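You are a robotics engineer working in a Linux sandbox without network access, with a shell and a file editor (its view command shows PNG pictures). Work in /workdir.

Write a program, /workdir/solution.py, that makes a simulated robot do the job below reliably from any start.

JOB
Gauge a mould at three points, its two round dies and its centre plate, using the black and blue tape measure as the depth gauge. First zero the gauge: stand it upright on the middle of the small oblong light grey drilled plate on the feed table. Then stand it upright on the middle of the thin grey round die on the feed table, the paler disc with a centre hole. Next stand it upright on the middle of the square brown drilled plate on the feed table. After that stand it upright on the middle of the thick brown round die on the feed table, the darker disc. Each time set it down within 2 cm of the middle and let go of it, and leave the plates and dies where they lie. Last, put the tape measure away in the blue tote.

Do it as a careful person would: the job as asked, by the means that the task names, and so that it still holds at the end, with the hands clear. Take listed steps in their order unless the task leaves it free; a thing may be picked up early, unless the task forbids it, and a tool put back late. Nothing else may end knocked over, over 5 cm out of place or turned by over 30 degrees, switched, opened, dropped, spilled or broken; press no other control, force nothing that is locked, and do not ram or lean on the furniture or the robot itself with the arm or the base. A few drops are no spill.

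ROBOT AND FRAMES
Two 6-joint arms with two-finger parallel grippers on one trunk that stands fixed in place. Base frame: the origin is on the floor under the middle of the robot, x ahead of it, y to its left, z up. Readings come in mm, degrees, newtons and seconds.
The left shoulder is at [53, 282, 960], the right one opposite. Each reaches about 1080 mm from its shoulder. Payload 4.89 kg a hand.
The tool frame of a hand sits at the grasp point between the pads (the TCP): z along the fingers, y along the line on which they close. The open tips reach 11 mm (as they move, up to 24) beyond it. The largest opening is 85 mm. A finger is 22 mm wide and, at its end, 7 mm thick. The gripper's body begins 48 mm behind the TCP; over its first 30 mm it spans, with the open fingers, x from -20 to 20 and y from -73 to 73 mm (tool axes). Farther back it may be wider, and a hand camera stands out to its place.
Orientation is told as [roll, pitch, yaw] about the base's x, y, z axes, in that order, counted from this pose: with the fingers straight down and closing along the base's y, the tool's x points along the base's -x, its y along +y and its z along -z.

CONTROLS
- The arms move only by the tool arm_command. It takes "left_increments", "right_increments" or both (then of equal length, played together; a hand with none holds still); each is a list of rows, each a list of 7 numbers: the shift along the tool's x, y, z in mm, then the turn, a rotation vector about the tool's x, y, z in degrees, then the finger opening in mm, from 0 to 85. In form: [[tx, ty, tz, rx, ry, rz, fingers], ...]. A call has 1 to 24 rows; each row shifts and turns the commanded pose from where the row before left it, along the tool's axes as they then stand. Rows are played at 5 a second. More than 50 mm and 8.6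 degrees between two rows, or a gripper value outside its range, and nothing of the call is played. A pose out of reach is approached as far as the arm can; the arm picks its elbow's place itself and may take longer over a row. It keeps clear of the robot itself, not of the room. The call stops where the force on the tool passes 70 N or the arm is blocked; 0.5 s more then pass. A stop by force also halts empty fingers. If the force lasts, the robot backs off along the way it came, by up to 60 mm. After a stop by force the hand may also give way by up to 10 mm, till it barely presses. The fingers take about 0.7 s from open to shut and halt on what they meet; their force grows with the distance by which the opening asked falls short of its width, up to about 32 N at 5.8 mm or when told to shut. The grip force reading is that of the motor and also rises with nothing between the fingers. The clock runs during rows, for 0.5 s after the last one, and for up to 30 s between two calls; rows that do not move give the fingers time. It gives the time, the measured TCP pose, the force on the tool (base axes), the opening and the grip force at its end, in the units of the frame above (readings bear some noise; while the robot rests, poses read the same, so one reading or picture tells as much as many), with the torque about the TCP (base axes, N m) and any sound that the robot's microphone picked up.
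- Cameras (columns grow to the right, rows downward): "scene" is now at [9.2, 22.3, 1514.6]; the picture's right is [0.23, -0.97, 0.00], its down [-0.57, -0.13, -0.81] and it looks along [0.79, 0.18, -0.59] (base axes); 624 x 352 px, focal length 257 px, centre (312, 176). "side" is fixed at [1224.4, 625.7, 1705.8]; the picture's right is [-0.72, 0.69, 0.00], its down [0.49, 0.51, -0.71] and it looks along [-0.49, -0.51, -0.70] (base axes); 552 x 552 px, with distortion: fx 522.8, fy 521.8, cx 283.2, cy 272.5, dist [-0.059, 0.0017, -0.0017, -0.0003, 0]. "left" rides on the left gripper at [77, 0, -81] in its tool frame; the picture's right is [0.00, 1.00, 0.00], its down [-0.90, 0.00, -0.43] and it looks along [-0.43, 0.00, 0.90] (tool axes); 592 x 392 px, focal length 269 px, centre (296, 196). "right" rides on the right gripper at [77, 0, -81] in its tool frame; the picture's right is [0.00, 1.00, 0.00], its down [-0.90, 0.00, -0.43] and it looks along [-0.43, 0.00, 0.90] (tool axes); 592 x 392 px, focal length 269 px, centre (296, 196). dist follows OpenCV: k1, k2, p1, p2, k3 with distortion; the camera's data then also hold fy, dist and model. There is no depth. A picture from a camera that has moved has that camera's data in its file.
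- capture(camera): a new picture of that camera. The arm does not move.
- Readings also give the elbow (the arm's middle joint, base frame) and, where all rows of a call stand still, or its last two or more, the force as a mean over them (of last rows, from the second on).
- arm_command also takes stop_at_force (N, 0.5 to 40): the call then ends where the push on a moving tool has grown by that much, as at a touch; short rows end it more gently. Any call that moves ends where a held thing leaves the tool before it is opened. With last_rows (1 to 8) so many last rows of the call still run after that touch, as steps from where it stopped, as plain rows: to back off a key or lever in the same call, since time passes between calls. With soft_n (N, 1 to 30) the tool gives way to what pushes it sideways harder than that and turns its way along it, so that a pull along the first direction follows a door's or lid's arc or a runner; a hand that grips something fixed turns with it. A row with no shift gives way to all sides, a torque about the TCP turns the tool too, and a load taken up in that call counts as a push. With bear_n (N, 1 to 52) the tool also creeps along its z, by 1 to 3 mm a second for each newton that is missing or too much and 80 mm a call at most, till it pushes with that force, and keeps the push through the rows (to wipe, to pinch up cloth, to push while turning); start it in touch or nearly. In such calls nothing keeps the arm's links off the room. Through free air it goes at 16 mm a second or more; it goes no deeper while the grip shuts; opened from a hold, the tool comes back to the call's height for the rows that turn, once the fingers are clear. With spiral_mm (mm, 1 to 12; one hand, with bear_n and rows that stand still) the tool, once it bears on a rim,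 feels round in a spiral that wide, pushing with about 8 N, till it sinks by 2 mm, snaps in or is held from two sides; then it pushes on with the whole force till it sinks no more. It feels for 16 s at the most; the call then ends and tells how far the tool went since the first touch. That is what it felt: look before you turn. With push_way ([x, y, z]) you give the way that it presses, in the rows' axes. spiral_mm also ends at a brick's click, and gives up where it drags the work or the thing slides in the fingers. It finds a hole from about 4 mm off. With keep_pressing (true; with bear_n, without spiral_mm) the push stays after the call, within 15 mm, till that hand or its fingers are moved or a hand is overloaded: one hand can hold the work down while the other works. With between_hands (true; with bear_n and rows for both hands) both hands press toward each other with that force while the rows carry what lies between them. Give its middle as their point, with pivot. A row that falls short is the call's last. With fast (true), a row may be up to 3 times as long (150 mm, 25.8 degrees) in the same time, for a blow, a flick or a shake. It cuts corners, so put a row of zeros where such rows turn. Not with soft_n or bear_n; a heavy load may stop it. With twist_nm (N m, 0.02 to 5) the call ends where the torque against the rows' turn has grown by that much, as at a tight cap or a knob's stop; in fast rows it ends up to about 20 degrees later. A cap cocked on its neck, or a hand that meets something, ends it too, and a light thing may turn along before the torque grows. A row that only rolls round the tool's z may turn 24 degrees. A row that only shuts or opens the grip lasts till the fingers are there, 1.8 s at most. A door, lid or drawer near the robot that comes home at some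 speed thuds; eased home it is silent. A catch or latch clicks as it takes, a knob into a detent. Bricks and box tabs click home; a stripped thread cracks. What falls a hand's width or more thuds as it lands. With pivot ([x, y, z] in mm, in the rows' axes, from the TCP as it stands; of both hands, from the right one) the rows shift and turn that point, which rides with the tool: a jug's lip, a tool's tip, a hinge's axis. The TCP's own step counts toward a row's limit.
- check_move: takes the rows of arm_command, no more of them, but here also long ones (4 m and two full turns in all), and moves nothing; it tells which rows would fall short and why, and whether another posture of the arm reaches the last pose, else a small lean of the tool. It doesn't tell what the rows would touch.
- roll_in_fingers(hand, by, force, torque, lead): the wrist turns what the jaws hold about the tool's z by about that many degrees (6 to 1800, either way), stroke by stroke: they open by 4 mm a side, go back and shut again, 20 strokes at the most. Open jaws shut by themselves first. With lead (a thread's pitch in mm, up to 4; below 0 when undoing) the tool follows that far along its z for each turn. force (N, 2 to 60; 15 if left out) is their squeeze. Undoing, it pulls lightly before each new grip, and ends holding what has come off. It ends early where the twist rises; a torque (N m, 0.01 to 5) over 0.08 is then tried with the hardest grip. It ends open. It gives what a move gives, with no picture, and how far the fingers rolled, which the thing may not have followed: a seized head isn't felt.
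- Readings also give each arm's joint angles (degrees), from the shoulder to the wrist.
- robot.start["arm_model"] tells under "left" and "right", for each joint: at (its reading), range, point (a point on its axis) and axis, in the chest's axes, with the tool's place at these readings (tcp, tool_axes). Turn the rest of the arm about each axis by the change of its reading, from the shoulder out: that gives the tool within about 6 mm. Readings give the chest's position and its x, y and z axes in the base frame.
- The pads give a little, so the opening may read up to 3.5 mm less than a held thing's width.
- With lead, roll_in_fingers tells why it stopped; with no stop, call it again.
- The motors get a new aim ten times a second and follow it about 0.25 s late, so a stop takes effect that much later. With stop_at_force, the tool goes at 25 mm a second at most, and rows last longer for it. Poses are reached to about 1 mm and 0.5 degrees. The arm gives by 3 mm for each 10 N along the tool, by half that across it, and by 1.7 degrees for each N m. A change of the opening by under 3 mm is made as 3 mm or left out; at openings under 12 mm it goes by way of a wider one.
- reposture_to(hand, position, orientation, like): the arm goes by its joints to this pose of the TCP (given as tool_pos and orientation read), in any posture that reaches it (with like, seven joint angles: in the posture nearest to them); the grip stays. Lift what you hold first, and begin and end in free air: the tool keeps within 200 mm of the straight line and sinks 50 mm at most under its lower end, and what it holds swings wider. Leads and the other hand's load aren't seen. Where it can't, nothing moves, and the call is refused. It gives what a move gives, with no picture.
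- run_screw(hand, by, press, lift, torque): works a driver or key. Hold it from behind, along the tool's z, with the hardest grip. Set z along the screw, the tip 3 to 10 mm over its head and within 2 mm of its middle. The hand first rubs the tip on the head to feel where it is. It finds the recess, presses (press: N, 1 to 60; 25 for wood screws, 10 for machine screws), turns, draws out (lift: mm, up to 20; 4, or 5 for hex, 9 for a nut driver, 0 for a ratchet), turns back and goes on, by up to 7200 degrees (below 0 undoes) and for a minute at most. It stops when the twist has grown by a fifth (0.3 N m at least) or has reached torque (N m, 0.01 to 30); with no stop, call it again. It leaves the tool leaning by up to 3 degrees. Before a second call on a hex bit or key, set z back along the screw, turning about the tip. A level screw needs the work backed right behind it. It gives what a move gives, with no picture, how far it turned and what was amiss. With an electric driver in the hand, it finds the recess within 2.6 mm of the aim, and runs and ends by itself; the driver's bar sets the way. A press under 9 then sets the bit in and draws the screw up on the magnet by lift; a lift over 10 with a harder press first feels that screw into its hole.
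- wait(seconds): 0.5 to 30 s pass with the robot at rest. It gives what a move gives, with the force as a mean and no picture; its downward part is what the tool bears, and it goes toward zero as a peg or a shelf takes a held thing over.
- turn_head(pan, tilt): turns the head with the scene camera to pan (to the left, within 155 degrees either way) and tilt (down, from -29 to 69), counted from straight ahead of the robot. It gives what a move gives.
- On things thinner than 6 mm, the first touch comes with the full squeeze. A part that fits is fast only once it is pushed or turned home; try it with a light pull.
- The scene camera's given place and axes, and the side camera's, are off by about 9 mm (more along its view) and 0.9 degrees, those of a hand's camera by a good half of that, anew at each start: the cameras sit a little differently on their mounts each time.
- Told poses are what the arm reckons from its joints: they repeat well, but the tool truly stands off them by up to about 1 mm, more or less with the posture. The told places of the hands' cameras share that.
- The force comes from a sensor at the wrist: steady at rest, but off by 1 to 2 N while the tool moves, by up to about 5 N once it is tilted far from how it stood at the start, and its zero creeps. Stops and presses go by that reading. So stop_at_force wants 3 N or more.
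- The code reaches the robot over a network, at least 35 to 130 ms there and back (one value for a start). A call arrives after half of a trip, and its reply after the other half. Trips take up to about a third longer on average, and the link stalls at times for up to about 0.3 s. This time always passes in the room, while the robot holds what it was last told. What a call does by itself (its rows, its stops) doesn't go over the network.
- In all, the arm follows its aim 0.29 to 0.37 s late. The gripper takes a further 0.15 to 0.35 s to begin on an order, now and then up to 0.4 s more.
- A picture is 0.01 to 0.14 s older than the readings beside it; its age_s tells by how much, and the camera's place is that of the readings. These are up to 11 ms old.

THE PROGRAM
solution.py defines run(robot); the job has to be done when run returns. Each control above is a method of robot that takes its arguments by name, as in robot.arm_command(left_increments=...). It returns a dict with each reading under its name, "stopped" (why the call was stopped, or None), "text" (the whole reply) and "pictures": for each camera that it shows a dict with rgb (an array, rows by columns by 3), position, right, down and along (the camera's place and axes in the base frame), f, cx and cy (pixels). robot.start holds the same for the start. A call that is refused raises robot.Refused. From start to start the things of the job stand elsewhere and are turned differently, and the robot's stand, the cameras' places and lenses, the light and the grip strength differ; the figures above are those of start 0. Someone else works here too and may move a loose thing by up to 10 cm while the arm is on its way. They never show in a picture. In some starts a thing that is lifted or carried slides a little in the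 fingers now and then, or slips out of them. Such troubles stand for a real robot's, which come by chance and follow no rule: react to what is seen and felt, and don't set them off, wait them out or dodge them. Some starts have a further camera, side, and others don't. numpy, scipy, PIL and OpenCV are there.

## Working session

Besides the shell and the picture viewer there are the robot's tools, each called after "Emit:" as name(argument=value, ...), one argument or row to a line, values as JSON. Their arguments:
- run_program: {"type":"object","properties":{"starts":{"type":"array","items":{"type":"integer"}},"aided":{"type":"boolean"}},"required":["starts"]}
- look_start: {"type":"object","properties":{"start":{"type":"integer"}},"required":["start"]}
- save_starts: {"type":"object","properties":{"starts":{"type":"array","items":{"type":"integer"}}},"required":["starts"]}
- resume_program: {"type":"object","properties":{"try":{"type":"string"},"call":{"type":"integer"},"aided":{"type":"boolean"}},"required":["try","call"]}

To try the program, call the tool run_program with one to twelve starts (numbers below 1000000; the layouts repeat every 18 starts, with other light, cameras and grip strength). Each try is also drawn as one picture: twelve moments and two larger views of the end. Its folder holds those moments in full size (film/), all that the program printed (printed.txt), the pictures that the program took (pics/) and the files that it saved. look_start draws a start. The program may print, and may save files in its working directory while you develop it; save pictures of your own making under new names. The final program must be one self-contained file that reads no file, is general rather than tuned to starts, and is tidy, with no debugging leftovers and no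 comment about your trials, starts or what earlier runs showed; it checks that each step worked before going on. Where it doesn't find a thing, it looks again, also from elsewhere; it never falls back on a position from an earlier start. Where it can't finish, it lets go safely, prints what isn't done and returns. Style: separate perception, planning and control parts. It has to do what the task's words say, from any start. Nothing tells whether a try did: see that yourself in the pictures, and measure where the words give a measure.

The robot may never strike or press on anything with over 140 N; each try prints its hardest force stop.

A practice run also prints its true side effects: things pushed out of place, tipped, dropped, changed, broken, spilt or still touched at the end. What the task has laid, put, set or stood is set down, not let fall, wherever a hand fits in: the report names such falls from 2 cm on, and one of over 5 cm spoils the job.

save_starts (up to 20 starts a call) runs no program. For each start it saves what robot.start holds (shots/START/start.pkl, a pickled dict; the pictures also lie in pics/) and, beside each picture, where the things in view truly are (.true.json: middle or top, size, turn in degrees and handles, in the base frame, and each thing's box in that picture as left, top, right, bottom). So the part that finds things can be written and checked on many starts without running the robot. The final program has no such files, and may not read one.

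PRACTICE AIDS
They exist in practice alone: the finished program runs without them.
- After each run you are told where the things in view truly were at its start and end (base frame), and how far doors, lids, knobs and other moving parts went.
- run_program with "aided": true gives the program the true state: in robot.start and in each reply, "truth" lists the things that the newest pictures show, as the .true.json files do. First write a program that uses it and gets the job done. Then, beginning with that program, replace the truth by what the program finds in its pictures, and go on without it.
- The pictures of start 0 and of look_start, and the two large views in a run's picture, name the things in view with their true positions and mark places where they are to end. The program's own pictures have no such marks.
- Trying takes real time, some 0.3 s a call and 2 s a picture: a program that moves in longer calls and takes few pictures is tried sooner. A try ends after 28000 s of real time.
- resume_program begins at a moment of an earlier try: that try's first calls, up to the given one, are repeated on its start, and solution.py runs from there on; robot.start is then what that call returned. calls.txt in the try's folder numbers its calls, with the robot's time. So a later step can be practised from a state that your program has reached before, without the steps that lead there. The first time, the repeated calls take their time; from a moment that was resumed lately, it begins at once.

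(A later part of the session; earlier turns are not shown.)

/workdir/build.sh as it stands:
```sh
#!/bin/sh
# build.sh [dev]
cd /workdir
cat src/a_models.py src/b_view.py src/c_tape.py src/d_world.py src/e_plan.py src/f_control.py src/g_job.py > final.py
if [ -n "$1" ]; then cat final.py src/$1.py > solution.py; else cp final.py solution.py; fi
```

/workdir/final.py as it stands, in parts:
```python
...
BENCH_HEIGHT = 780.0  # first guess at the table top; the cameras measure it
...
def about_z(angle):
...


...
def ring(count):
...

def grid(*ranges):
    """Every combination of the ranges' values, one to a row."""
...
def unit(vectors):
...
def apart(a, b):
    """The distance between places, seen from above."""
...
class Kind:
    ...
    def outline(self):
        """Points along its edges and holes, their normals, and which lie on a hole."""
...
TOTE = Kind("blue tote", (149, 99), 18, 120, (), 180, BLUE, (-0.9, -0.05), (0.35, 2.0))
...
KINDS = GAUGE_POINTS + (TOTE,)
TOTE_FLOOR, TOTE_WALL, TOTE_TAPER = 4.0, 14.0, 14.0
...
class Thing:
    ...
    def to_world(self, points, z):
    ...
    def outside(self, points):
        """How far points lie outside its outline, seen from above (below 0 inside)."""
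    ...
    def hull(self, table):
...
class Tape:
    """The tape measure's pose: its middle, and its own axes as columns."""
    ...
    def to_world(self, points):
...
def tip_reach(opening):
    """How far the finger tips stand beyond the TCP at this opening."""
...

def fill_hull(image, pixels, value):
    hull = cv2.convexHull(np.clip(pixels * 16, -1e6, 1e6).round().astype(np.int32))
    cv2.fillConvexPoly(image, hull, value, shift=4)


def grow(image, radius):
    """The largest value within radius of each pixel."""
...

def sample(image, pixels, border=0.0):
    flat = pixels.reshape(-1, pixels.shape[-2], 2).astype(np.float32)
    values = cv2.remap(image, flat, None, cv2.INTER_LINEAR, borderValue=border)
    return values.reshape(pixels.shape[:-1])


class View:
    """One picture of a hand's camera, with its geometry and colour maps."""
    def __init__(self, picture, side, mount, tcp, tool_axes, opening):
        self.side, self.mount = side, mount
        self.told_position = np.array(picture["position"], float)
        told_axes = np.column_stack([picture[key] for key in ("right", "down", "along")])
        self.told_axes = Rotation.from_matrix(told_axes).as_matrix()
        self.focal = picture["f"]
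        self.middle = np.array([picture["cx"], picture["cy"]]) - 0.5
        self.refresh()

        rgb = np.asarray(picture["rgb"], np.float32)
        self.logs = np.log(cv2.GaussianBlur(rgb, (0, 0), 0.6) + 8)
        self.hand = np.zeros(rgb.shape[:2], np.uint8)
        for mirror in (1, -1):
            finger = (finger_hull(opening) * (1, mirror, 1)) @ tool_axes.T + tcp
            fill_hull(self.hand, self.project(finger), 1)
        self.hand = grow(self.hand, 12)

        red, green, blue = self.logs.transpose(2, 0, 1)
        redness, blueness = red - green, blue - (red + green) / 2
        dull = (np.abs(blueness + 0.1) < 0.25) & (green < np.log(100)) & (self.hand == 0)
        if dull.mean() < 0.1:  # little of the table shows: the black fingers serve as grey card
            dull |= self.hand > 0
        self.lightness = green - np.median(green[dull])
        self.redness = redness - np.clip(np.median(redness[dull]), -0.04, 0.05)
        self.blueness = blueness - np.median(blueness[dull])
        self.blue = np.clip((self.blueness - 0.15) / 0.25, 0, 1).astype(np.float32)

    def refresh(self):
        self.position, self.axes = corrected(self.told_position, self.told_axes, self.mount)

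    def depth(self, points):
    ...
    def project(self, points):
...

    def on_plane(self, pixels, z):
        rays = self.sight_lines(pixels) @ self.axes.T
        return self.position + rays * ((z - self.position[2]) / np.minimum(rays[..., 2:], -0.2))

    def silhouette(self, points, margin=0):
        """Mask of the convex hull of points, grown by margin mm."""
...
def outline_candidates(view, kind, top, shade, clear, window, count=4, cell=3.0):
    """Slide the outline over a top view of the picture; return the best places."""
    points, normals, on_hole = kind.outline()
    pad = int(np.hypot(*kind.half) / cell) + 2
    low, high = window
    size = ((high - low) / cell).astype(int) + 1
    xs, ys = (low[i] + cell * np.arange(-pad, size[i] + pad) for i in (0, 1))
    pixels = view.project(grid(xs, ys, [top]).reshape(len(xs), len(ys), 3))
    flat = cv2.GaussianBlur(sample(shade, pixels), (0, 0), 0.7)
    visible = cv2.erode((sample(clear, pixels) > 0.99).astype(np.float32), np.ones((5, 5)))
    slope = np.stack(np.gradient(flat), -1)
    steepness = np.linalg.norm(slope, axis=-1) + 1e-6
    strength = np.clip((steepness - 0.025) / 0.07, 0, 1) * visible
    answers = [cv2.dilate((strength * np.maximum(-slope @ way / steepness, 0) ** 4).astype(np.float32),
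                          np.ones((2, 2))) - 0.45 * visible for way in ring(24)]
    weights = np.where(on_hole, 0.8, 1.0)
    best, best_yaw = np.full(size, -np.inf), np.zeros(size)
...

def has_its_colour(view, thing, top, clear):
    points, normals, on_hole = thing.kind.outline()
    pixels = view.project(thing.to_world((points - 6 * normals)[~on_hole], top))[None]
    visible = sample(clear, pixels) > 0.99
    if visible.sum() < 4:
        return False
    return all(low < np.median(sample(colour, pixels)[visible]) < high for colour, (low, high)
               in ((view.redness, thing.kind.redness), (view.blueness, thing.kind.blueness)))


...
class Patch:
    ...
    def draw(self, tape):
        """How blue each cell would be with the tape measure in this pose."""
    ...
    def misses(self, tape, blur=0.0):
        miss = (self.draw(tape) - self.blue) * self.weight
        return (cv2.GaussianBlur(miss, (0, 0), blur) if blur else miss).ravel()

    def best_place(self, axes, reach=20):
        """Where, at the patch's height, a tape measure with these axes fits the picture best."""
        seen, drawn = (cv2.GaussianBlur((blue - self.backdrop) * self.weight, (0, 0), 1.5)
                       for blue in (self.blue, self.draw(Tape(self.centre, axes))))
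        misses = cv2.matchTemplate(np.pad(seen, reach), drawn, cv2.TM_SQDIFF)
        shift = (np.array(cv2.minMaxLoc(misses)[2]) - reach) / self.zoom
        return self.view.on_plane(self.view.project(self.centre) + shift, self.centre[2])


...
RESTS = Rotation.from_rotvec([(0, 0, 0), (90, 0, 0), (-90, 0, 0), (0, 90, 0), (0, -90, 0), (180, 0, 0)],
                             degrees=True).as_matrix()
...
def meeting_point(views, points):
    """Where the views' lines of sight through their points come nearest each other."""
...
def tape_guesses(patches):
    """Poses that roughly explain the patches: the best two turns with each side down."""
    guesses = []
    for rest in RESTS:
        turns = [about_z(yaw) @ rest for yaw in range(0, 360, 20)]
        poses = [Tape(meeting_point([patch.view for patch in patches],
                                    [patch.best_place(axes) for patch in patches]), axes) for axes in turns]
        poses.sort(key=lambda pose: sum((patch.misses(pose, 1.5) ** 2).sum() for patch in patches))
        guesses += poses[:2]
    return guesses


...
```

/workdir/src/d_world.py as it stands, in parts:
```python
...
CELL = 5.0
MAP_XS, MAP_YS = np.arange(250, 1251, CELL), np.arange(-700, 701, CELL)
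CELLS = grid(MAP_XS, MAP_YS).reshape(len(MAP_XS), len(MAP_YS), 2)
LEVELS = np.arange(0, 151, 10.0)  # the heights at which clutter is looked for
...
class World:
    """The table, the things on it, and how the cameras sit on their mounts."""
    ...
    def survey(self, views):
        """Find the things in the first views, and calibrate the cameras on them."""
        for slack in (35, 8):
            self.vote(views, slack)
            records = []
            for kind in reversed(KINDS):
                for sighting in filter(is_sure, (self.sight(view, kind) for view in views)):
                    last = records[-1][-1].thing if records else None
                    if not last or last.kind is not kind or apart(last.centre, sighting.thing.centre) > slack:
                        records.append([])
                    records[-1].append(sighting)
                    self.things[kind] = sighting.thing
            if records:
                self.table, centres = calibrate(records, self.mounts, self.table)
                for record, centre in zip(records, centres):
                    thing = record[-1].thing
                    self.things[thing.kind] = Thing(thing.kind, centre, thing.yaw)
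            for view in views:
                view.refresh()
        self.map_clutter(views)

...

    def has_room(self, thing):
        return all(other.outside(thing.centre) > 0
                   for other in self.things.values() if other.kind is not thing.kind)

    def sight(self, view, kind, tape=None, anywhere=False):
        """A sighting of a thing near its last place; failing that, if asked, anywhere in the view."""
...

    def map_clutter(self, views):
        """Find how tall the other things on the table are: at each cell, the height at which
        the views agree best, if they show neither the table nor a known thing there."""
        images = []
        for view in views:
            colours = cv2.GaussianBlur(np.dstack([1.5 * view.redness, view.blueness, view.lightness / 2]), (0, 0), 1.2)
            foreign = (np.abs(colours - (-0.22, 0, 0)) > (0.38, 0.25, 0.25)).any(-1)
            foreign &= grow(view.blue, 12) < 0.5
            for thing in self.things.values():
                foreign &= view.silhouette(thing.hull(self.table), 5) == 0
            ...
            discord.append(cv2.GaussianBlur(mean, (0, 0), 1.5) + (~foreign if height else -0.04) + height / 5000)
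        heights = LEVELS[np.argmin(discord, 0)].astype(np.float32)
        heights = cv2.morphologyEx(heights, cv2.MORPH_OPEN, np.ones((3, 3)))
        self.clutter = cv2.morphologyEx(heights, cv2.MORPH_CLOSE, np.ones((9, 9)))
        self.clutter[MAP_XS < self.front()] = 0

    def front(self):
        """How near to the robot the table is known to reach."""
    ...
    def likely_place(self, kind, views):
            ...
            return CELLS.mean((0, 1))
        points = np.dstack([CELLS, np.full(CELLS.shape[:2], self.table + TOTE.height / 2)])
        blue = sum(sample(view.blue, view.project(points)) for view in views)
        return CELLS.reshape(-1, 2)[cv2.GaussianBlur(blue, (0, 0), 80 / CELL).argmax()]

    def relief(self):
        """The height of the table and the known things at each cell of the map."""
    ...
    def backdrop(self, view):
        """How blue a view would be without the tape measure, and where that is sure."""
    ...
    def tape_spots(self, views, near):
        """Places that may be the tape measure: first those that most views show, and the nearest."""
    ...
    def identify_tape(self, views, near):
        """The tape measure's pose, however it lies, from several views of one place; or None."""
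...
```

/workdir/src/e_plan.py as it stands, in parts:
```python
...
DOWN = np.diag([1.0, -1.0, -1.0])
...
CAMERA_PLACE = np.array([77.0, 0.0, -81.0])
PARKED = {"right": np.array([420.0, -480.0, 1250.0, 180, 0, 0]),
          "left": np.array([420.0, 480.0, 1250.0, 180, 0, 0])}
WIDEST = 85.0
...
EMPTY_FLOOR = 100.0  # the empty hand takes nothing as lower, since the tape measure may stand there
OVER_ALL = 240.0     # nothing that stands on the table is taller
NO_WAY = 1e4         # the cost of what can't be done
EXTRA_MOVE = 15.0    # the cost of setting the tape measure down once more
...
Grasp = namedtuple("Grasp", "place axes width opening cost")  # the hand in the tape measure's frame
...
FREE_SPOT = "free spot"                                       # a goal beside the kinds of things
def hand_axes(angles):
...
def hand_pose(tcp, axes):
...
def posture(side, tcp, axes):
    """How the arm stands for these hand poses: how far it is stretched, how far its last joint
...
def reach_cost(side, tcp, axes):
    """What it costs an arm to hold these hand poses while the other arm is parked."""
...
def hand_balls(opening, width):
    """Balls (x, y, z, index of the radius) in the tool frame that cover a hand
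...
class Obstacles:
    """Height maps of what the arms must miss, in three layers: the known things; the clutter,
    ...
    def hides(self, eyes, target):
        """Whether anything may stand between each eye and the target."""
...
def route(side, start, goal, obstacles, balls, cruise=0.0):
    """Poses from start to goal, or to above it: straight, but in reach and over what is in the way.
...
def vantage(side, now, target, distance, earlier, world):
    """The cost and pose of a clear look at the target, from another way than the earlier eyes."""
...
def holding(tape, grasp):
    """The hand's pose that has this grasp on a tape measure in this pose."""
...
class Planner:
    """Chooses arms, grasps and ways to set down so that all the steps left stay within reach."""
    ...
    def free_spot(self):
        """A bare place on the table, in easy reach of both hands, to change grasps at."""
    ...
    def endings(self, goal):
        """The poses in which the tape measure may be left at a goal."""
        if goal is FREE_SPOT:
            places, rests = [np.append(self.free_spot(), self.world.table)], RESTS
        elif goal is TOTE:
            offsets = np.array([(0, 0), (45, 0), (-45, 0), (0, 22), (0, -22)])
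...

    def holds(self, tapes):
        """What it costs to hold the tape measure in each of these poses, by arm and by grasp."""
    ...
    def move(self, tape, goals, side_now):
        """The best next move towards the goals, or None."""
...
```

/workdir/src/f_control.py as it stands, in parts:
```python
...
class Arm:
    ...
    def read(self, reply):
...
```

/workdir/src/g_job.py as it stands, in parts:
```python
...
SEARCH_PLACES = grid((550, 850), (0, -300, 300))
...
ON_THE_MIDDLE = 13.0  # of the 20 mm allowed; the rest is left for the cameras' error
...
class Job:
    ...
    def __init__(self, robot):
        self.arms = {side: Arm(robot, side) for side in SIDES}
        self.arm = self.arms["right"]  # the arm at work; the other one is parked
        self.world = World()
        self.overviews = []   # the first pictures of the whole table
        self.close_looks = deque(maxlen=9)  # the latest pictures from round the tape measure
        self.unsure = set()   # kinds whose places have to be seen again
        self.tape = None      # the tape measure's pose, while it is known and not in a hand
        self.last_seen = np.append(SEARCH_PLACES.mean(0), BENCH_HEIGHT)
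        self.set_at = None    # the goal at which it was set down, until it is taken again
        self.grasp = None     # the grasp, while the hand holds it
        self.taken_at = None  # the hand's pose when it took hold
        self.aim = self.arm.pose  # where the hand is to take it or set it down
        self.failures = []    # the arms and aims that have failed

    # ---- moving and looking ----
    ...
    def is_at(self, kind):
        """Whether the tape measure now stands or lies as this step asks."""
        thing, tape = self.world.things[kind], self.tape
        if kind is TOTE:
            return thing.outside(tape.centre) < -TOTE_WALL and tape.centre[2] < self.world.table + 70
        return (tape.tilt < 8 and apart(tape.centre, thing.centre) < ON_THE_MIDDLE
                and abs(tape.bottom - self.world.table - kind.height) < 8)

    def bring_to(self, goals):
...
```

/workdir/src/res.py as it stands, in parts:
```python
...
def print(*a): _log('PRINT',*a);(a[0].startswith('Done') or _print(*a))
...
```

View /workdir/viz/a.png

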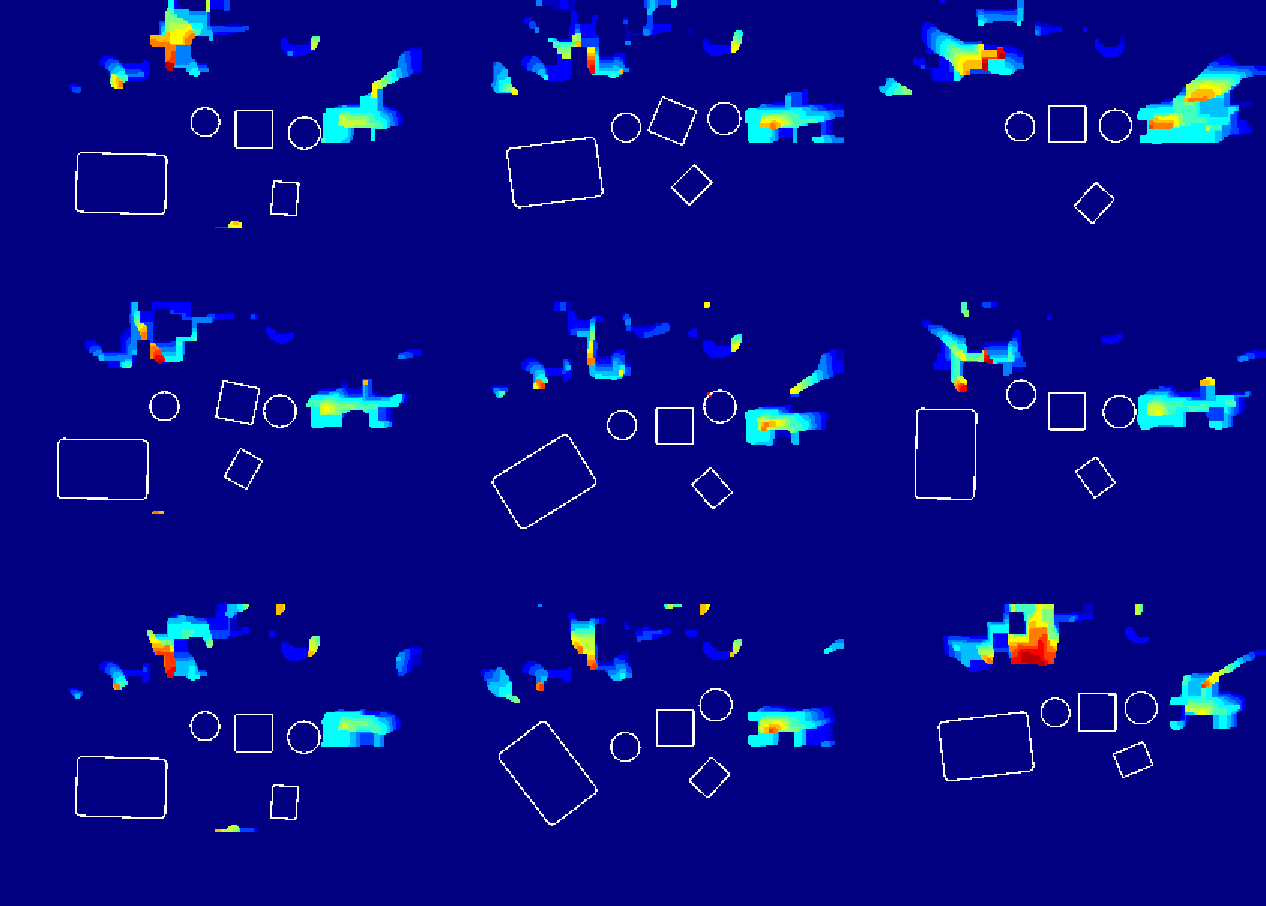

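```bash
cd /workdir && python - <<'E'
def sub(f,a,b):
    s=open(f).read();assert s.count(a)==1,(f,a,s.count(a));open(f,'w').write(s.replace(a,b))
sub('src/d_world.py','''        self.clutter[MAP_XS < self.front()] = 0
''','''        self.clutter[MAP_XS < self.front()] = 0
        self.clutter[grow(self.relief(), 10 / CELL) > self.table + 1] = 0
''')
E
./build.sh dev; python t18.py runs/007_start4; cat src/drop.py
```

```text
007_start4 c74:72:-35(768,-317)


# ---------------- development logging ----------------
import pickle, time, traceback
_NAMES={ZERO_PLATE:('drilled plate',18),THIN_DIE:('round die',27),CENTRE_PLATE:('drilled plate',19),THICK_DIE:('round die',39),TOTE:('dispatch tote',120)}
_T={};_REC=[];_LOG=[];_S={'t':0,'n':0,'c':0}
def _log(*a): _LOG.append('%6.1f c%d p%d '%(_S['t'],_S['c'],_S['n'])+' '.join(str(np.round(x,1).tolist()) if isinstance(x,(np.ndarray,np.floating)) else str(x) for x in a))
class _Proxy:
    def __init__(s,r): s.r=r;s.start=r.start;s.Refused=r.Refused;_REC.append({k:v for k,v in r.start.items() if k!='pictures'})
    def arm_command(s,**k):
        r=s.r.arm_command(**k);_REC.append(r);_S['t']=r['time_s'];_S['c']+=1
        side='left' if 'left_increments' in k else 'right'
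        if r['stopped']: _log('  stop',r['stopped'][:75],r[side+'_tool_pos'],r[side+'_contact_force'],r[side+'_width'])
        return r
    def capture(s,camera):
        r=s.r.capture(camera=camera);_S['n']+=1;_S['c']+=1
        p=dict(r['pictures'][camera]);p['rgb']=cv2.imencode('.png',np.asarray(p['rgb']))[1]
        _REC.append(dict(r,pictures={camera:p}))
        for t in r.get('truth') or []:
            if 'size' in t:_T[t['name'],int(t['size'][2])]=t
        return r
def _errs(w,kinds): return {k.name.split()[0]:np.round(w.things[k].centre-_T[_NAMES[k]]['centre'][:2],1).tolist() if _NAMES[k] in _T else np.round(w.things[k].centre).tolist() for k in KINDS if k in kinds}
def _tape(t):
    if not t: return None
    u=_T.get(('tape measure',67))
    return '%s yaw %.0f tilt %.0f'%(t.centre.round(1).tolist(),bearing(t.axes[:,0]),t.tilt)+(' err %s true yaw %s tilt %s'%((t.centre-u['centre']).round(1).tolist(),u['yaw'],u.get('tilt')) if u else '')
def _hook(cls,name,fn):
    old=getattr(cls,name)
    def new(*a,**k):
        r=old(*a,**k);fn(r,*a,**k);return r
    setattr(cls,name,new)
def _sv(r,w,views):
    _log('survey',np.float64(w.table),'front',np.float64(w.front()),{s:m.round(1).tolist() for s,m in w.mounts.items()},_errs(w,w.things));np.save('clutter0.npy',w.clutter.astype('u1'));_S['w']=w
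_hook(World,'survey',_sv)
_hook(World,'update',lambda r,w,v,*a:_log('  look',v.side,_errs(w,r)))
_hook(World,'confirm_tape',lambda r,w,v,e:_log('  confirm',_tape(r),'%.2f'%tape_match([Patch(v,e.centre,w.backdrop(v))],r or e)))
_hook(World,'identify_tape',lambda r,w,v,n:_log('  identify',n,_tape(r),r and '%.2f'%tape_match([Patch(x,r.centre,w.backdrop(x)) for x in v],r)))
_hook(Planner,'move',lambda r,p,t,*a:_log('move',*((r.side,r.grasp.width,r.grasp.cost,holding(t,r.grasp),getattr(r.goals[0],'name','spot')) if r else [None])))
_hook(Planner,'ending',lambda r,p,m,x:_log('  ending',r and holding(r,m.grasp)))
_hook(Arm,'follow',lambda r,a,path,pace,**k:(r and 'as was asked' not in r or (a.opening==0 and pace is STEADY and path[:,2].max()-a.tcp[2]>14)) and _log('    follow',a.side,pace.mm,'to',a.pose,'top',path[:,2].max(),'err',a.tcp-path[-1,:3],a.width,r and r[:18]))
_hook(Job,'is_at',lambda r,j,k:_log('is_at',k.name,r,np.float64(apart(j.tape.centre,j.world.things[k].centre)),'true',np.float64(apart(np.array(_T['tape measure',67]['centre']),np.array(_T[_NAMES[k]]['centre']))) if _T else ''))
_print=print
def print(*a): _log('PRINT',*a);(a[0].startswith('Done') or _print(*a))
_run=run
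def run(robot):
    try: _run(_Proxy(robot))
    except Exception: _log(traceback.format_exc());_print(traceback.format_exc()[-700:])
    _print('end',_S['t'],'s',_S['n'],'pictures; steps done',sum('PRINT Done' in l for l in _LOG))
    open('log.txt','w').write('\n'.join(_LOG)+'\n');pickle.dump(_REC,open('rec.pkl','wb'))
    if 'w' in _S: np.save('clutter1.npy',_S['w'].clutter.astype('u1'))
# ---- fault injection: open the fingers in the middle of some carries ----
_cmd=_Proxy.arm_command
def _faulty(s,**k):
    side='left' if 'left_increments' in k else 'right';key=side+'_increments';rows=k[key]
    if not hasattr(s,'rng'):
        s.rng=np.random.default_rng(int(abs(s.start['left_tool_pos'][0]*10+s.start['right_tool_pos'][1]*1000))+SALT);s.left=DROPS;s.w=85
    far=np.linalg.norm(np.sum(rows,0)[:2]) if len(rows)>3 else 0
    if s.left and rows[0][6]==0 and s.w>20 and far>70 and 'stop_at_force' not in k and s.rng.random()<CHANCE:
        s.left-=1;n=int(s.rng.integers(1,len(rows)))
        new=[list(r) for r in rows]
        for r in new[n-1:]: r[6]=min(s.w+12,85)
        _log('INJECT drop at row',n,'of',len(rows))
        _cmd(s,**{key:new});r=dict(_cmd(s,**{key:[[0,0,0,0,0,0,min(s.w+12,85)]]}));r[side+'_width']=0.
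    else: r=_cmd(s,**k)
    s.w=r[side+'_width'];return r
_Proxy.arm_command=_faulty
SALT,DROPS,CHANCE=1,3,0.3
```

```bash
cd /workdir && python -c "import pyflakes" ; python -c "import black"; python -c "import pycodestyle"; awk 'length>100{print FILENAME":"FNR": "$0}' src/[a-g]_*.py | grep -v "chk\|dev\|drop" | cut -c5-
```

```text
b_view.py:86:         return grow(mask, min(margin * self.focal / max(depth.mean(), 30), 30) + 0.5) if margin else mask
b_view.py:112:     answers = [cv2.dilate((strength * np.maximum(-slope @ way / steepness, 0) ** 4).astype(np.float32),
c_tape.py:14:         pixels = grid(cells, cells)[:, ::-1].reshape(self.SIZE, self.SIZE, 2) / self.zoom + self.origin
c_tape.py:15:         blue = cv2.GaussianBlur(view.blue, (0, 0), 0.5 / self.zoom) if self.zoom < 0.7 else view.blue
c_tape.py:36:         blue, cover = cv2.GaussianBlur(canvas.astype(np.float32) / 255, (0, 0), self.haze).transpose(2, 0, 1)
c_tape.py:92: RESTS = Rotation.from_rotvec([(0, 0, 0), (90, 0, 0), (-90, 0, 0), (0, 90, 0), (0, -90, 0), (180, 0, 0)],
c_tape.py:120:                                     [patch.best_place(axes) for patch in patches]), axes) for axes in turns]
d_world.py:13:     return tuple(np.clip(((points[..., i] - values[0]) / CELL + 0.5).astype(int), 0, len(values) - 1)
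d_world.py:34:                     if not last or last.kind is not kind or apart(last.centre, sighting.thing.centre) > slack:
d_world.py:67:         """A sighting of a thing near its last place; failing that, if asked, anywhere in the view."""
d_world.py:87:             elif sighting and last and apart(sighting.thing.centre, last.centre) < kind.half[0] / 10:
d_world.py:96:             colours = cv2.GaussianBlur(np.dstack([1.5 * view.redness, view.blueness, view.lightness / 2]), (0, 0), 1.2)
d_world.py:110:                 looks.append(((hidden < 0.01) & (view.depth(points) > 30), cv2.remap(image, pixels, None, 1)))
d_world.py:111:             pairs = [(a & b, np.abs(one - other)[..., :3].sum(-1)) for (a, one), (b, other) in combinations(looks, 2)]
d_world.py:115:             discord.append(cv2.GaussianBlur(mean, (0, 0), 1.5) + (~foreign if height else -0.04) + height / 5000)
d_world.py:124:         return min((thing.centre[0] - thing.kind.half[0] for thing in self.things.values()), default=MAP_XS[0])
d_world.py:134:         """Where to look for a thing first: where it last lay; for the tote, where most blue shows."""
d_world.py:163:         """Places that may be the tape measure: first those that most views show, and the nearest."""
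e_plan.py:33:     return Rotation.from_euler("ZYX", np.multiply(angles, (1, -1, 1)), degrees=True).as_matrix() @ DOWN
e_plan.py:157:     return hand_pose(target - np.einsum("...ij,...j->...i", axes, distance * ray + CAMERA_PLACE), axes)
e_plan.py:167:     cost = reach_cost(side, tcp, axes) + NO_WAY * (tcp[:, 2] < world.table + OVER_ALL + 20) + options[:, 3] / 40
e_plan.py:169:     cost += np.abs(posture(side, tcp, axes).roll - posture(side, now[:3], hand_axes(now[3:])).roll) / 100
e_plan.py:172:         cost += 12 * np.exp(-(np.linalg.norm(unit(eyes - target) - unit(eye - target), axis=1) / 0.5) ** 2)
e_plan.py:187:             grasps.append(Grasp((depth - tip_reach(width)) * along, axes, width, min(width + 34, WIDEST),
e_plan.py:234:             places, rests = self.world.things[TOTE].to_world(offsets, self.world.table + TOTE_FLOOR), RESTS[:3]
e_plan.py:236:             places, rests = [np.append(self.world.things[goal].centre, self.world.table + goal.height)], RESTS[:1]
e_plan.py:268:         holds.costs[...] += [2 * EXTRA_MOVE * (abs(tape.axes[2, 0]) > 0.5) for tape in holds.tapes]  # rocks on its end
e_plan.py:294:         """The best pose to leave the tape measure in, for a hand that has it at this pose; or None."""
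f_control.py:88:             if self.width < 10 or self.tcp[2] < pose[2] + 5 or (force > 4 and self.tcp[2] > height - 6):
g_job.py:8: SURVEY = {"left": (((830, 200), 180, -5, 450), ((760, 170), 260, 5, 420), ((760, 130), 335, 40, 400)),
g_job.py:9:           "right": (((850, -150), 180, -5, 450), ((800, -170), 100, 0, 420), ((800, -100), 25, 40, 400))}
g_job.py:46:             path = route(arm.side, arm.pose, pose, Obstacles(world, EMPTY_FLOOR), hand_balls(WIDEST, WIDEST),
g_job.py:246:             return thing.outside(tape.centre) < -TOTE_WALL and tape.centre[2] < self.world.table + 70Traceback (most recent call last):
  File "<string>", line 1, in <module>
    import pyflakes
ModuleNotFoundError: No module named 'pyflakes'
Traceback (most recent call last):
  File "<string>", line 1, in <module>
    import black
ModuleNotFoundError: No module named 'black'
Traceback (most recent call last):
  File "<string>", line 1, in <module>
    import pycodestyle
ModuleNotFoundError: No module named 'pycodestyle'
```

```bash
cd /workdir && cp final.py final_pre_tidy.py && python - <<'E'
def sub(f,a,b):
    f='src/'+f;s=open(f).read();assert s.count(a)==1,(f,a,s.count(a));open(f,'w').write(s.replace(a,b))
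sub('b_view.py','''        return grow(mask, min(margin * self.focal / max(depth.mean(), 30), 30) + 0.5) if margin else mask
''','''        return grow(mask, min(margin * self.focal / max(depth.mean(), 30), 30) + 0.5)
''')
sub('b_view.py','''    answers = [cv2.dilate((strength * np.maximum(-slope @ way / steepness, 0) ** 4).astype(np.float32),
                          np.ones((2, 2))) - 0.45 * visible for way in ring(24)]
''','''    facing = (np.maximum(-slope @ way / steepness, 0) ** 4 for way in ring(24))
    answers = [cv2.dilate((strength * share).astype(np.float32), np.ones((2, 2))) - 0.45 * visible
               for share in facing]
''')
sub('b_view.py','''def sample(image, pixels, border=0.0):
''','''def blurred(image, sigma):
    return cv2.GaussianBlur(image, (0, 0), sigma) if sigma else image


def sample(image, pixels, border=0.0):
    """The image's values at these pixels."""
''')
sub('b_view.py','np.log(cv2.GaussianBlur(rgb, (0, 0), 0.6) + 8)','np.log(blurred(rgb, 0.6) + 8)')
sub('b_view.py','cv2.GaussianBlur(sample(shade, pixels), (0, 0), 0.7)','blurred(sample(shade, pixels), 0.7)')
sub('b_view.py','''def fill_hull(image, pixels, value):
''','''def fill_hull(image, pixels, value):
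    """Paint the convex hull of pixels into the image."""
''')
sub('b_view.py','''    def refresh(self):
''','''    def refresh(self):
        """Take over the latest calibration of the camera's mount."""
''')
sub('b_view.py','''    def on_plane(self, pixels, z):
''','''    def on_plane(self, pixels, z):
        """Where the lines of sight through pixels meet the level plane at height z."""
''')
sub('b_view.py','''def has_its_colour(view, thing, top, clear):
''','''def has_its_colour(view, thing, top, clear):
    """Whether the view shows the thing's colour just inside its outline."""
''')
sub('c_tape.py','''        pixels = grid(cells, cells)[:, ::-1].reshape(self.SIZE, self.SIZE, 2) / self.zoom + self.origin
        blue = cv2.GaussianBlur(view.blue, (0, 0), 0.5 / self.zoom) if self.zoom < 0.7 else view.blue
        self.blue = sample(blue, pixels)
''','''        pixels = np.dstack(np.meshgrid(cells, cells)) / self.zoom + self.origin
        self.blue = sample(blurred(view.blue, 0.5 / self.zoom if self.zoom < 0.7 else 0), pixels)
''')
sub('c_tape.py','cv2.GaussianBlur(canvas.astype(np.float32) / 255, (0, 0), self.haze)','blurred(canvas.astype(np.float32) / 255, self.haze)')
sub('c_tape.py','''        miss = (self.draw(tape) - self.blue) * self.weight
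        return (cv2.GaussianBlur(miss, (0, 0), blur) if blur else miss).ravel()
''','''        return blurred((self.draw(tape) - self.blue) * self.weight, blur).ravel()
''')
sub('c_tape.py','cv2.GaussianBlur((blue - self.backdrop) * self.weight, (0, 0), 1.5)','blurred((blue - self.backdrop) * self.weight, 1.5)')
sub('c_tape.py','''RESTS = Rotation.from_rotvec([(0, 0, 0), (90, 0, 0), (-90, 0, 0), (0, 90, 0), (0, -90, 0), (180, 0, 0)],
                             degrees=True).as_matrix()
''','''RESTS = Rotation.from_rotvec([(0, 0, 0), (90, 0, 0), (-90, 0, 0), (0, 90, 0), (0, -90, 0),
                              (180, 0, 0)], degrees=True).as_matrix()
''')
sub('c_tape.py','''    guesses = []
    for rest in RESTS:
        turns = [about_z(yaw) @ rest for yaw in range(0, 360, 20)]
        poses = [Tape(meeting_point([patch.view for patch in patches],
                                    [patch.best_place(axes) for patch in patches]), axes) for axes in turns]
''','''    views, guesses = [patch.view for patch in patches], []
    for rest in RESTS:
        turns = [about_z(yaw) @ rest for yaw in range(0, 360, 20)]
        poses = [Tape(meeting_point(views, [patch.best_place(axes) for patch in patches]), axes)
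                 for axes in turns]
''')
sub('d_world.py','''    return tuple(np.clip(((points[..., i] - values[0]) / CELL + 0.5).astype(int), 0, len(values) - 1)
                 for i, values in enumerate((MAP_XS, MAP_YS)))
''','''    return tuple(np.clip(((points[..., i] - axis[0]) / CELL + 0.5).astype(int), 0, len(axis) - 1)
                 for i, axis in enumerate((MAP_XS, MAP_YS)))


def cells_at(z):
    return np.dstack([CELLS, np.full(CELLS.shape[:2], z)])


def disagreement(colours, seen):
    """How much the views differ in colour at each cell, on average over the pairs that see it."""
    total, pairs = 0.25, 1
    for i, j in combinations(range(len(colours)), 2):
        both = seen[i] & seen[j]
        total = total + both * np.minimum(np.abs(colours[i] - colours[j]).sum(-1), 0.4)
        pairs = pairs + both
    return blurred(total / pairs, 1.5)
''')
sub('d_world.py','''            records = []
            for kind in reversed(KINDS):
                for sighting in filter(is_sure, (self.sight(view, kind) for view in views)):
                    last = records[-1][-1].thing if records else None
                    if not last or last.kind is not kind or apart(last.centre, sighting.thing.centre) > slack:
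                        records.append([])
                    records[-1].append(sighting)
                    self.things[kind] = sighting.thing
            if records:
''','''            records = [record for kind in reversed(KINDS)
                       for record in self.track(kind, views, slack)]
            if records:
''')
sub('d_world.py','''    def has_room(self, thing):
''','''    def track(self, kind, views, slack):
        """Follow a thing through the views; return its sightings, a list for each place it had."""
        records = []
        for sighting in filter(is_sure, (self.sight(view, kind) for view in views)):
            if not records or apart(self.things[kind].centre, sighting.thing.centre) > slack:
                records.append([])
            records[-1].append(sighting)
            self.things[kind] = sighting.thing
        return records

    def has_room(self, thing):
''')
sub('d_world.py','''"""A sighting of a thing near its last place; failing that, if asked, anywhere in the view."""''','''"""A sighting of a thing near its last place; failing that, if asked, anywhere."""''')
sub('d_world.py','''            elif sighting and last and apart(sighting.thing.centre, last.centre) < kind.half[0] / 10:
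                shown.add(kind)
''','''            elif sighting and last:  # part of the outline can tell that it hasn't moved
                if apart(sighting.thing.centre, last.centre) < kind.half[0] / 10:
                    shown.add(kind)
''')
s=open('src/d_world.py').read()
a=s.index('    def map_clutter(');b=s.index('        heights = LEVELS[np.argmin')
s=s[:a]+'''    def clutter_image(self, view):
        """A view's colours, and as a fourth layer where they are neither the table's nor a
        known thing's."""
        colours = blurred(np.dstack([1.5 * view.redness, view.blueness, view.lightness / 2]), 1.2)
        foreign = (np.abs(colours - (-0.22, 0, 0)) > (0.38, 0.25, 0.25)).any(-1)
        foreign &= grow(view.blue, 12) < 0.5
        for thing in self.things.values():
            foreign &= view.silhouette(thing.hull(self.table), 5) == 0
        return np.dstack([colours, foreign]).astype(np.float32)

    def map_clutter(self, views):
        """Find how tall the other things on the table are: at each cell, the height at which
        the views agree best, if they show something foreign there."""
        images = [self.clutter_image(view) for view in views]
        totes = [self.backdrop(view)[0] for view in views]
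        discord = []
        for height in LEVELS:
            points, colours, seen, votes = cells_at(self.table + height), [], [], 0
            for view, image, tote in zip(views, images, totes):
                pixels = view.project(points).astype(np.float32)
                hidden = sample(view.hand + tote * np.float32(height < TOTE.height), pixels, 1.0)
                values = cv2.remap(image, pixels, None, cv2.INTER_LINEAR)
                colours.append(values[..., :3])
                seen.append((hidden < 0.01) & (view.depth(points) > 30))
                votes = votes + seen[-1] * (values[..., 3] - 0.55)
            handicap = (votes <= 0.5) + height / 5000 if height else -0.04
            discord.append(disagreement(colours, seen) + handicap)
'''+s[b:]
open('src/d_world.py','w').write(s)
sub('d_world.py','''        return min((thing.centre[0] - thing.kind.half[0] for thing in self.things.values()), default=MAP_XS[0])
''','''        return min((thing.centre[0] - thing.kind.half[0] for thing in self.things.values()),
                   default=MAP_XS[0])
''')
sub('d_world.py','"""Where to look for a thing first: where it last lay; for the tote, where most blue shows."""','"""Where to look for a thing first: where it last lay, or for the tote where blue shows."""')
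sub('d_world.py','''        points = np.dstack([CELLS, np.full(CELLS.shape[:2], self.table + TOTE.height / 2)])
''','''        points = cells_at(self.table + TOTE.height / 2)
''')
sub('d_world.py','cv2.GaussianBlur(blue, (0, 0), 80 / CELL)','blurred(blue, 80 / CELL)')
sub('d_world.py','"""Places that may be the tape measure: first those that most views show, and the nearest."""','"""Places that may be the tape measure, ranked by how many views show them and how near."""')
sub('e_plan.py','''    return Rotation.from_euler("ZYX", np.multiply(angles, (1, -1, 1)), degrees=True).as_matrix() @ DOWN
''','''    turn = Rotation.from_euler("ZYX", np.multiply(angles, (1, -1, 1)), degrees=True)
    return turn.as_matrix() @ DOWN
''')
sub('e_plan.py','''    return hand_pose(target - np.einsum("...ij,...j->...i", axes, distance * ray + CAMERA_PLACE), axes)
''','''    ahead = np.einsum("...ij,...j->...i", axes, distance * ray + CAMERA_PLACE)
    return hand_pose(target - ahead, axes)
''')
sub('e_plan.py','''    cost = reach_cost(side, tcp, axes) + NO_WAY * (tcp[:, 2] < world.table + OVER_ALL + 20) + options[:, 3] / 40
    cost += 15 * Obstacles(world).hides(eyes, target) + np.linalg.norm(tcp - now[:3], axis=1) / 200
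    cost += np.abs(posture(side, tcp, axes).roll - posture(side, now[:3], hand_axes(now[3:])).roll) / 100
    cost += ((np.degrees(np.arccos(unit(eyes - target)[:, 2].clip(-1, 1))) - 30) / 10) ** 2
    for eye in earlier:
        cost += 12 * np.exp(-(np.linalg.norm(unit(eyes - target) - unit(eye - target), axis=1) / 0.5) ** 2)
''','''    ways = unit(eyes - target)
    slant = np.degrees(np.arccos(ways[:, 2].clip(-1, 1)))
    roll = posture(side, tcp, axes).roll - posture(side, now[:3], hand_axes(now[3:])).roll
    cost = (reach_cost(side, tcp, axes) + NO_WAY * (tcp[:, 2] < world.table + OVER_ALL)
            + 15 * Obstacles(world).hides(eyes, target) + ((slant - 30) / 10) ** 2
            + options[:, 3] / 40 + np.linalg.norm(tcp - now[:3], axis=1) / 200 + np.abs(roll) / 100)
    for eye in earlier:
        cost += 12 * np.exp(-(np.linalg.norm(ways - unit(eye - target), axis=1) / 0.5) ** 2)
''')
sub('e_plan.py','OVER_ALL = 240.0     # nothing that stands on the table is taller','OVER_ALL = 260.0     # at this height the hand is over all that stands on the table')
sub('e_plan.py','''            grasps.append(Grasp((depth - tip_reach(width)) * along, axes, width, min(width + 34, WIDEST),
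                                cost + 8 * (depth != depths[0])))
''','''            place, shallow = (depth - tip_reach(width)) * along, depth != depths[0]
            grasps.append(Grasp(place, axes, width, min(width + 34, WIDEST), cost + 8 * shallow))
''')
sub('e_plan.py','''        if goal is FREE_SPOT:
            places, rests = [np.append(self.free_spot(), self.world.table)], RESTS
''','''        table, things = self.world.table, self.world.things
        if goal is FREE_SPOT:
            places, rests = [np.append(self.free_spot(), table)], RESTS
''')
sub('e_plan.py','self.world.things[TOTE].to_world(offsets, self.world.table + TOTE_FLOOR)','things[TOTE].to_world(offsets, table + TOTE_FLOOR)')
sub('e_plan.py','[np.append(self.world.things[goal].centre, self.world.table + goal.height)]','[np.append(things[goal].centre, table + goal.height)]')
sub('e_plan.py','''        holds.costs[...] += [2 * EXTRA_MOVE * (abs(tape.axes[2, 0]) > 0.5) for tape in holds.tapes]  # rocks on its end
''','''        on_its_end = np.array([abs(tape.axes[2, 0]) > 0.5 for tape in holds.tapes])
        holds.costs[...] += 2 * EXTRA_MOVE * on_its_end  # there it may rock over
''')
sub('e_plan.py','"""The best pose to leave the tape measure in, for a hand that has it at this pose; or None."""','"""The best pose to leave the tape measure in, for the hand at this pose; or None."""')
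sub('f_control.py','''            if self.width < 10 or self.tcp[2] < pose[2] + 5 or (force > 4 and self.tcp[2] > height - 6):
                return True
''','''            same_touch = force > 4 and self.tcp[2] > height - 6
            if self.width < 10 or self.tcp[2] < pose[2] + 5 or same_touch:
                return True
''')
sub('g_job.py','''SURVEY = {"left": (((830, 200), 180, -5, 450), ((760, 170), 260, 5, 420), ((760, 130), 335, 40, 400)),
          "right": (((850, -150), 180, -5, 450), ((800, -170), 100, 0, 420), ((800, -100), 25, 40, 400))}
''','''SURVEY = {
    "left": (((830, 200), 180, -5, 450), ((760, 170), 260, 5, 420), ((760, 130), 335, 40, 400)),
    "right": (((850, -150), 180, -5, 450), ((800, -170), 100, 0, 420), ((800, -100), 25, 40, 400)),
}
''')
sub('g_job.py','''            path = route(arm.side, arm.pose, pose, Obstacles(world, EMPTY_FLOOR), hand_balls(WIDEST, WIDEST),
                         cruise=world.table + OVER_ALL + 20)
''','''            path = route(arm.side, arm.pose, pose, Obstacles(world, EMPTY_FLOOR),
                         hand_balls(WIDEST, WIDEST), cruise=world.table + OVER_ALL)
''')
sub('g_job.py','''        thing, tape = self.world.things[kind], self.tape
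        if kind is TOTE:
            return thing.outside(tape.centre) < -TOTE_WALL and tape.centre[2] < self.world.table + 70
        return (tape.tilt < 8 and apart(tape.centre, thing.centre) < ON_THE_MIDDLE
                and abs(tape.bottom - self.world.table - kind.height) < 8)
''','''        thing, tape, table = self.world.things[kind], self.tape, self.world.table
        if kind is TOTE:
            return thing.outside(tape.centre) < -TOTE_WALL and tape.centre[2] < table + 70
        return (tape.tilt < 8 and apart(tape.centre, thing.centre) < ON_THE_MIDDLE
                and abs(tape.bottom - table - kind.height) < 8)
''')
sub('g_job.py','''        self.world = World()
        self.overviews = []   # the first pictures of the whole table
        self.close_looks = deque(maxlen=9)  # the latest pictures from round the tape measure
        self.unsure = set()   # kinds whose places have to be seen again
        self.tape = None      # the tape measure's pose, while it is known and not in a hand
        self.last_seen = np.append(SEARCH_PLACES.mean(0), BENCH_HEIGHT)
        self.set_at = None    # the goal at which it was set down, until it is taken again
        self.grasp = None     # the grasp, while the hand holds it
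        self.taken_at = None  # the hand's pose when it took hold
        self.aim = self.arm.pose  # where the hand is to take it or set it down
        self.failures = []    # the arms and aims that have failed
''','''        self.world = World()
        self.overviews = []                 # the first pictures of the whole table
        self.close_looks = deque(maxlen=9)  # the latest pictures from round the tape measure
        self.unsure = set()                 # kinds whose places have to be seen again
        self.tape = None                    # the tape measure's pose, while it is known to rest
        self.last_seen = np.append(SEARCH_PLACES.mean(0), BENCH_HEIGHT)
        self.set_at = None                  # the goal at which it was last let go
        self.grasp = None                   # the grasp, while the hand holds it
        self.taken_at = None                # the hand's pose when it took hold
        self.aim = self.arm.pose            # where the hand is to take it or set it down
        self.failures = []                  # the arms and aims that have failed
''')
sub('g_job.py','''        self.arm = self.arms["right"]  # the arm at work; the other one is parked
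''','''        self.arm = self.arms["right"]       # the arm at work; the other one is parked
''')
E
./build.sh dev; awk 'length>100{print FILENAME":"FNR": "$0}' final.py; grep -n GaussianBlur final.py
cat > eq.py <<'E'
import importlib,sys,numpy as np,cv2,pickle,time
from scipy.spatial.transform import Rotation
def load(f): return pickle.load(open(f,'rb'))
def go(M,run):
    w=M.World();R=load(run+'/rec.pkl');last=R[0];vs=[]
    for r in R[1:]:
        if r.get('pictures'):
            side,p=list(r['pictures'].items())[0];p=dict(p,rgb=cv2.imdecode(p['rgb'],1))
            A=Rotation.from_euler('xyz',last[side+'_orientation'],degrees=True).as_matrix()@np.diag([-1.,1,-1])
            vs.append(M.View(p,side,w.mounts[side],np.array(last[side+'_tool_pos']),A,last[side+'_width']))
            if len(vs)==9:break
        else: last=r
    w.survey(vs[:6]);[v.refresh() for v in vs]
    sp=w.tape_spots(vs[:6],np.array([700,0,780.]))[0];t=w.identify_tape(vs[6:9],sp);w.map_clutter(vs)
    c,p=M.vantage('right',M.PARKED['right'],sp,340,[vs[6].position],w)
    m=M.Planner(w,[]).move(t,list(M.KINDS),'right')
    return np.concatenate([[w.table,c],p,*[w.things[k].centre for k in M.KINDS],t.centre,t.axes.ravel(),M.holding(t,m.grasp)]),w.clutter
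A,B=map(importlib.import_module,sys.argv[1:3])
for run in sys.argv[3:]:
    a,b=go(A,run),go(B,run);print(run,np.abs(a[0]-b[0]).max(),(a[1]!=b[1]).sum())
E
python eq.py final_pre_tidy final runs/012_start35 runs/012_start27
```

```text
235:    return cv2.GaussianBlur(image, (0, 0), sigma) if sigma else imageTraceback (most recent call last):
  File "/workdir/eq.py", line 20, in <module>
    a,b=go(A,run),go(B,run);print(run,np.abs(a[0]-b[0]).max(),(a[1]!=b[1]).sum())
        ~~^^^^^^^
  File "/workdir/eq.py", line 16, in go
    m=M.Planner(w,[]).move(t,list(M.KINDS),'right')
  File "/workdir/final_pre_tidy.py", line 1082, in move
    then = self.set_downs(stops)
  File "/workdir/final_pre_tidy.py", line 1067, in set_downs
    onward = self.set_downs(goals[1:]).costs.min(-1)
             ~~~~~~~~~~~~~~^^^^^^^^^^^
  File "/workdir/final_pre_tidy.py", line 1067, in set_downs
    onward = self.set_downs(goals[1:]).costs.min(-1)
             ~~~~~~~~~~~~~~^^^^^^^^^^^
  File "/workdir/final_pre_tidy.py", line 1067, in set_downs
    onward = self.set_downs(goals[1:]).costs.min(-1)
             ~~~~~~~~~~~~~~^^^^^^^^^^^
  [Previous line repeated 1 more time]
  File "/workdir/final_pre_tidy.py", line 1063, in set_downs
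    holds = self.holds(self.endings(goals[0]))
                       ~~~~~~~~~~~~^^^^^^^^^^
  File "/workdir/final_pre_tidy.py", line 1030, in endings
    places, rests = self.world.things[TOTE].to_world(offsets, self.world.table + TOTE_FLOOR), RESTS[:3]
                    ~~~~~~~~~~~~~~~~~^^^^^^
KeyError: Kind(name='blue tote', half=(149, 99), corner=18, height=120, holes=(), period=180, tint=(-0.6, 0.0, 1.3), redness=(-0.9, -0.05), blueness=(0.35, 2.0))
```

```bash
cd /workdir && python eq.py final_pre_tidy final runs/012_start20 runs/012_start27 runs/009_start12; python - <<'E'
import ast,re,collections
src=open('/workdir/final.py').read();t=ast.parse(src)
names=collections.Counter(re.findall(r'[A-Za-z_]\w*',src))
for n in ast.walk(t):
    if isinstance(n,(ast.FunctionDef,ast.ClassDef)) and names[n.name]<2: print('unused',n.name)
    if isinstance(n,(ast.Import,ast.ImportFrom)):
        for a in n.names:
            if names[a.asname or a.name]<2: print('unused import',a.name)
    if isinstance(n,ast.FunctionDef):
        st={x.id for x in ast.walk(n) if isinstance(x,ast.Name) and isinstance(x.ctx,ast.Store)}|{a.arg for a in n.args.args}
        ld={x.id for x in ast.walk(n) if isinstance(x,ast.Name) and isinstance(x.ctx,ast.Load)}
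        if st-ld-{'_','self'}: print(n.name,st-ld-{'_','self'})
for n in t.body:
    if isinstance(n,ast.Assign):
        for x in ast.walk(n):
            if isinstance(x,ast.Name) and isinstance(x.ctx,ast.Store) and names[x.id]<2: print('unused',x.id)
for a in set(re.findall(r'self\.(\w+)',src)):
    if len(re.findall(r'\.'+a+r'\b',src))<2 and f'def {a}' not in src and f'{a}:' not in src: print('attr',a)
E
```

```text
runs/012_start20 0.0 0
runs/012_start27 1.7763568394002505e-15 0
runs/009_start12 0.0 0
unused run
attr SCALE
```

```bash
cd /workdir && ./build.sh drop && tail -1 solution.py
```

```text
SALT,DROPS,CHANCE=1,3,0.3
```

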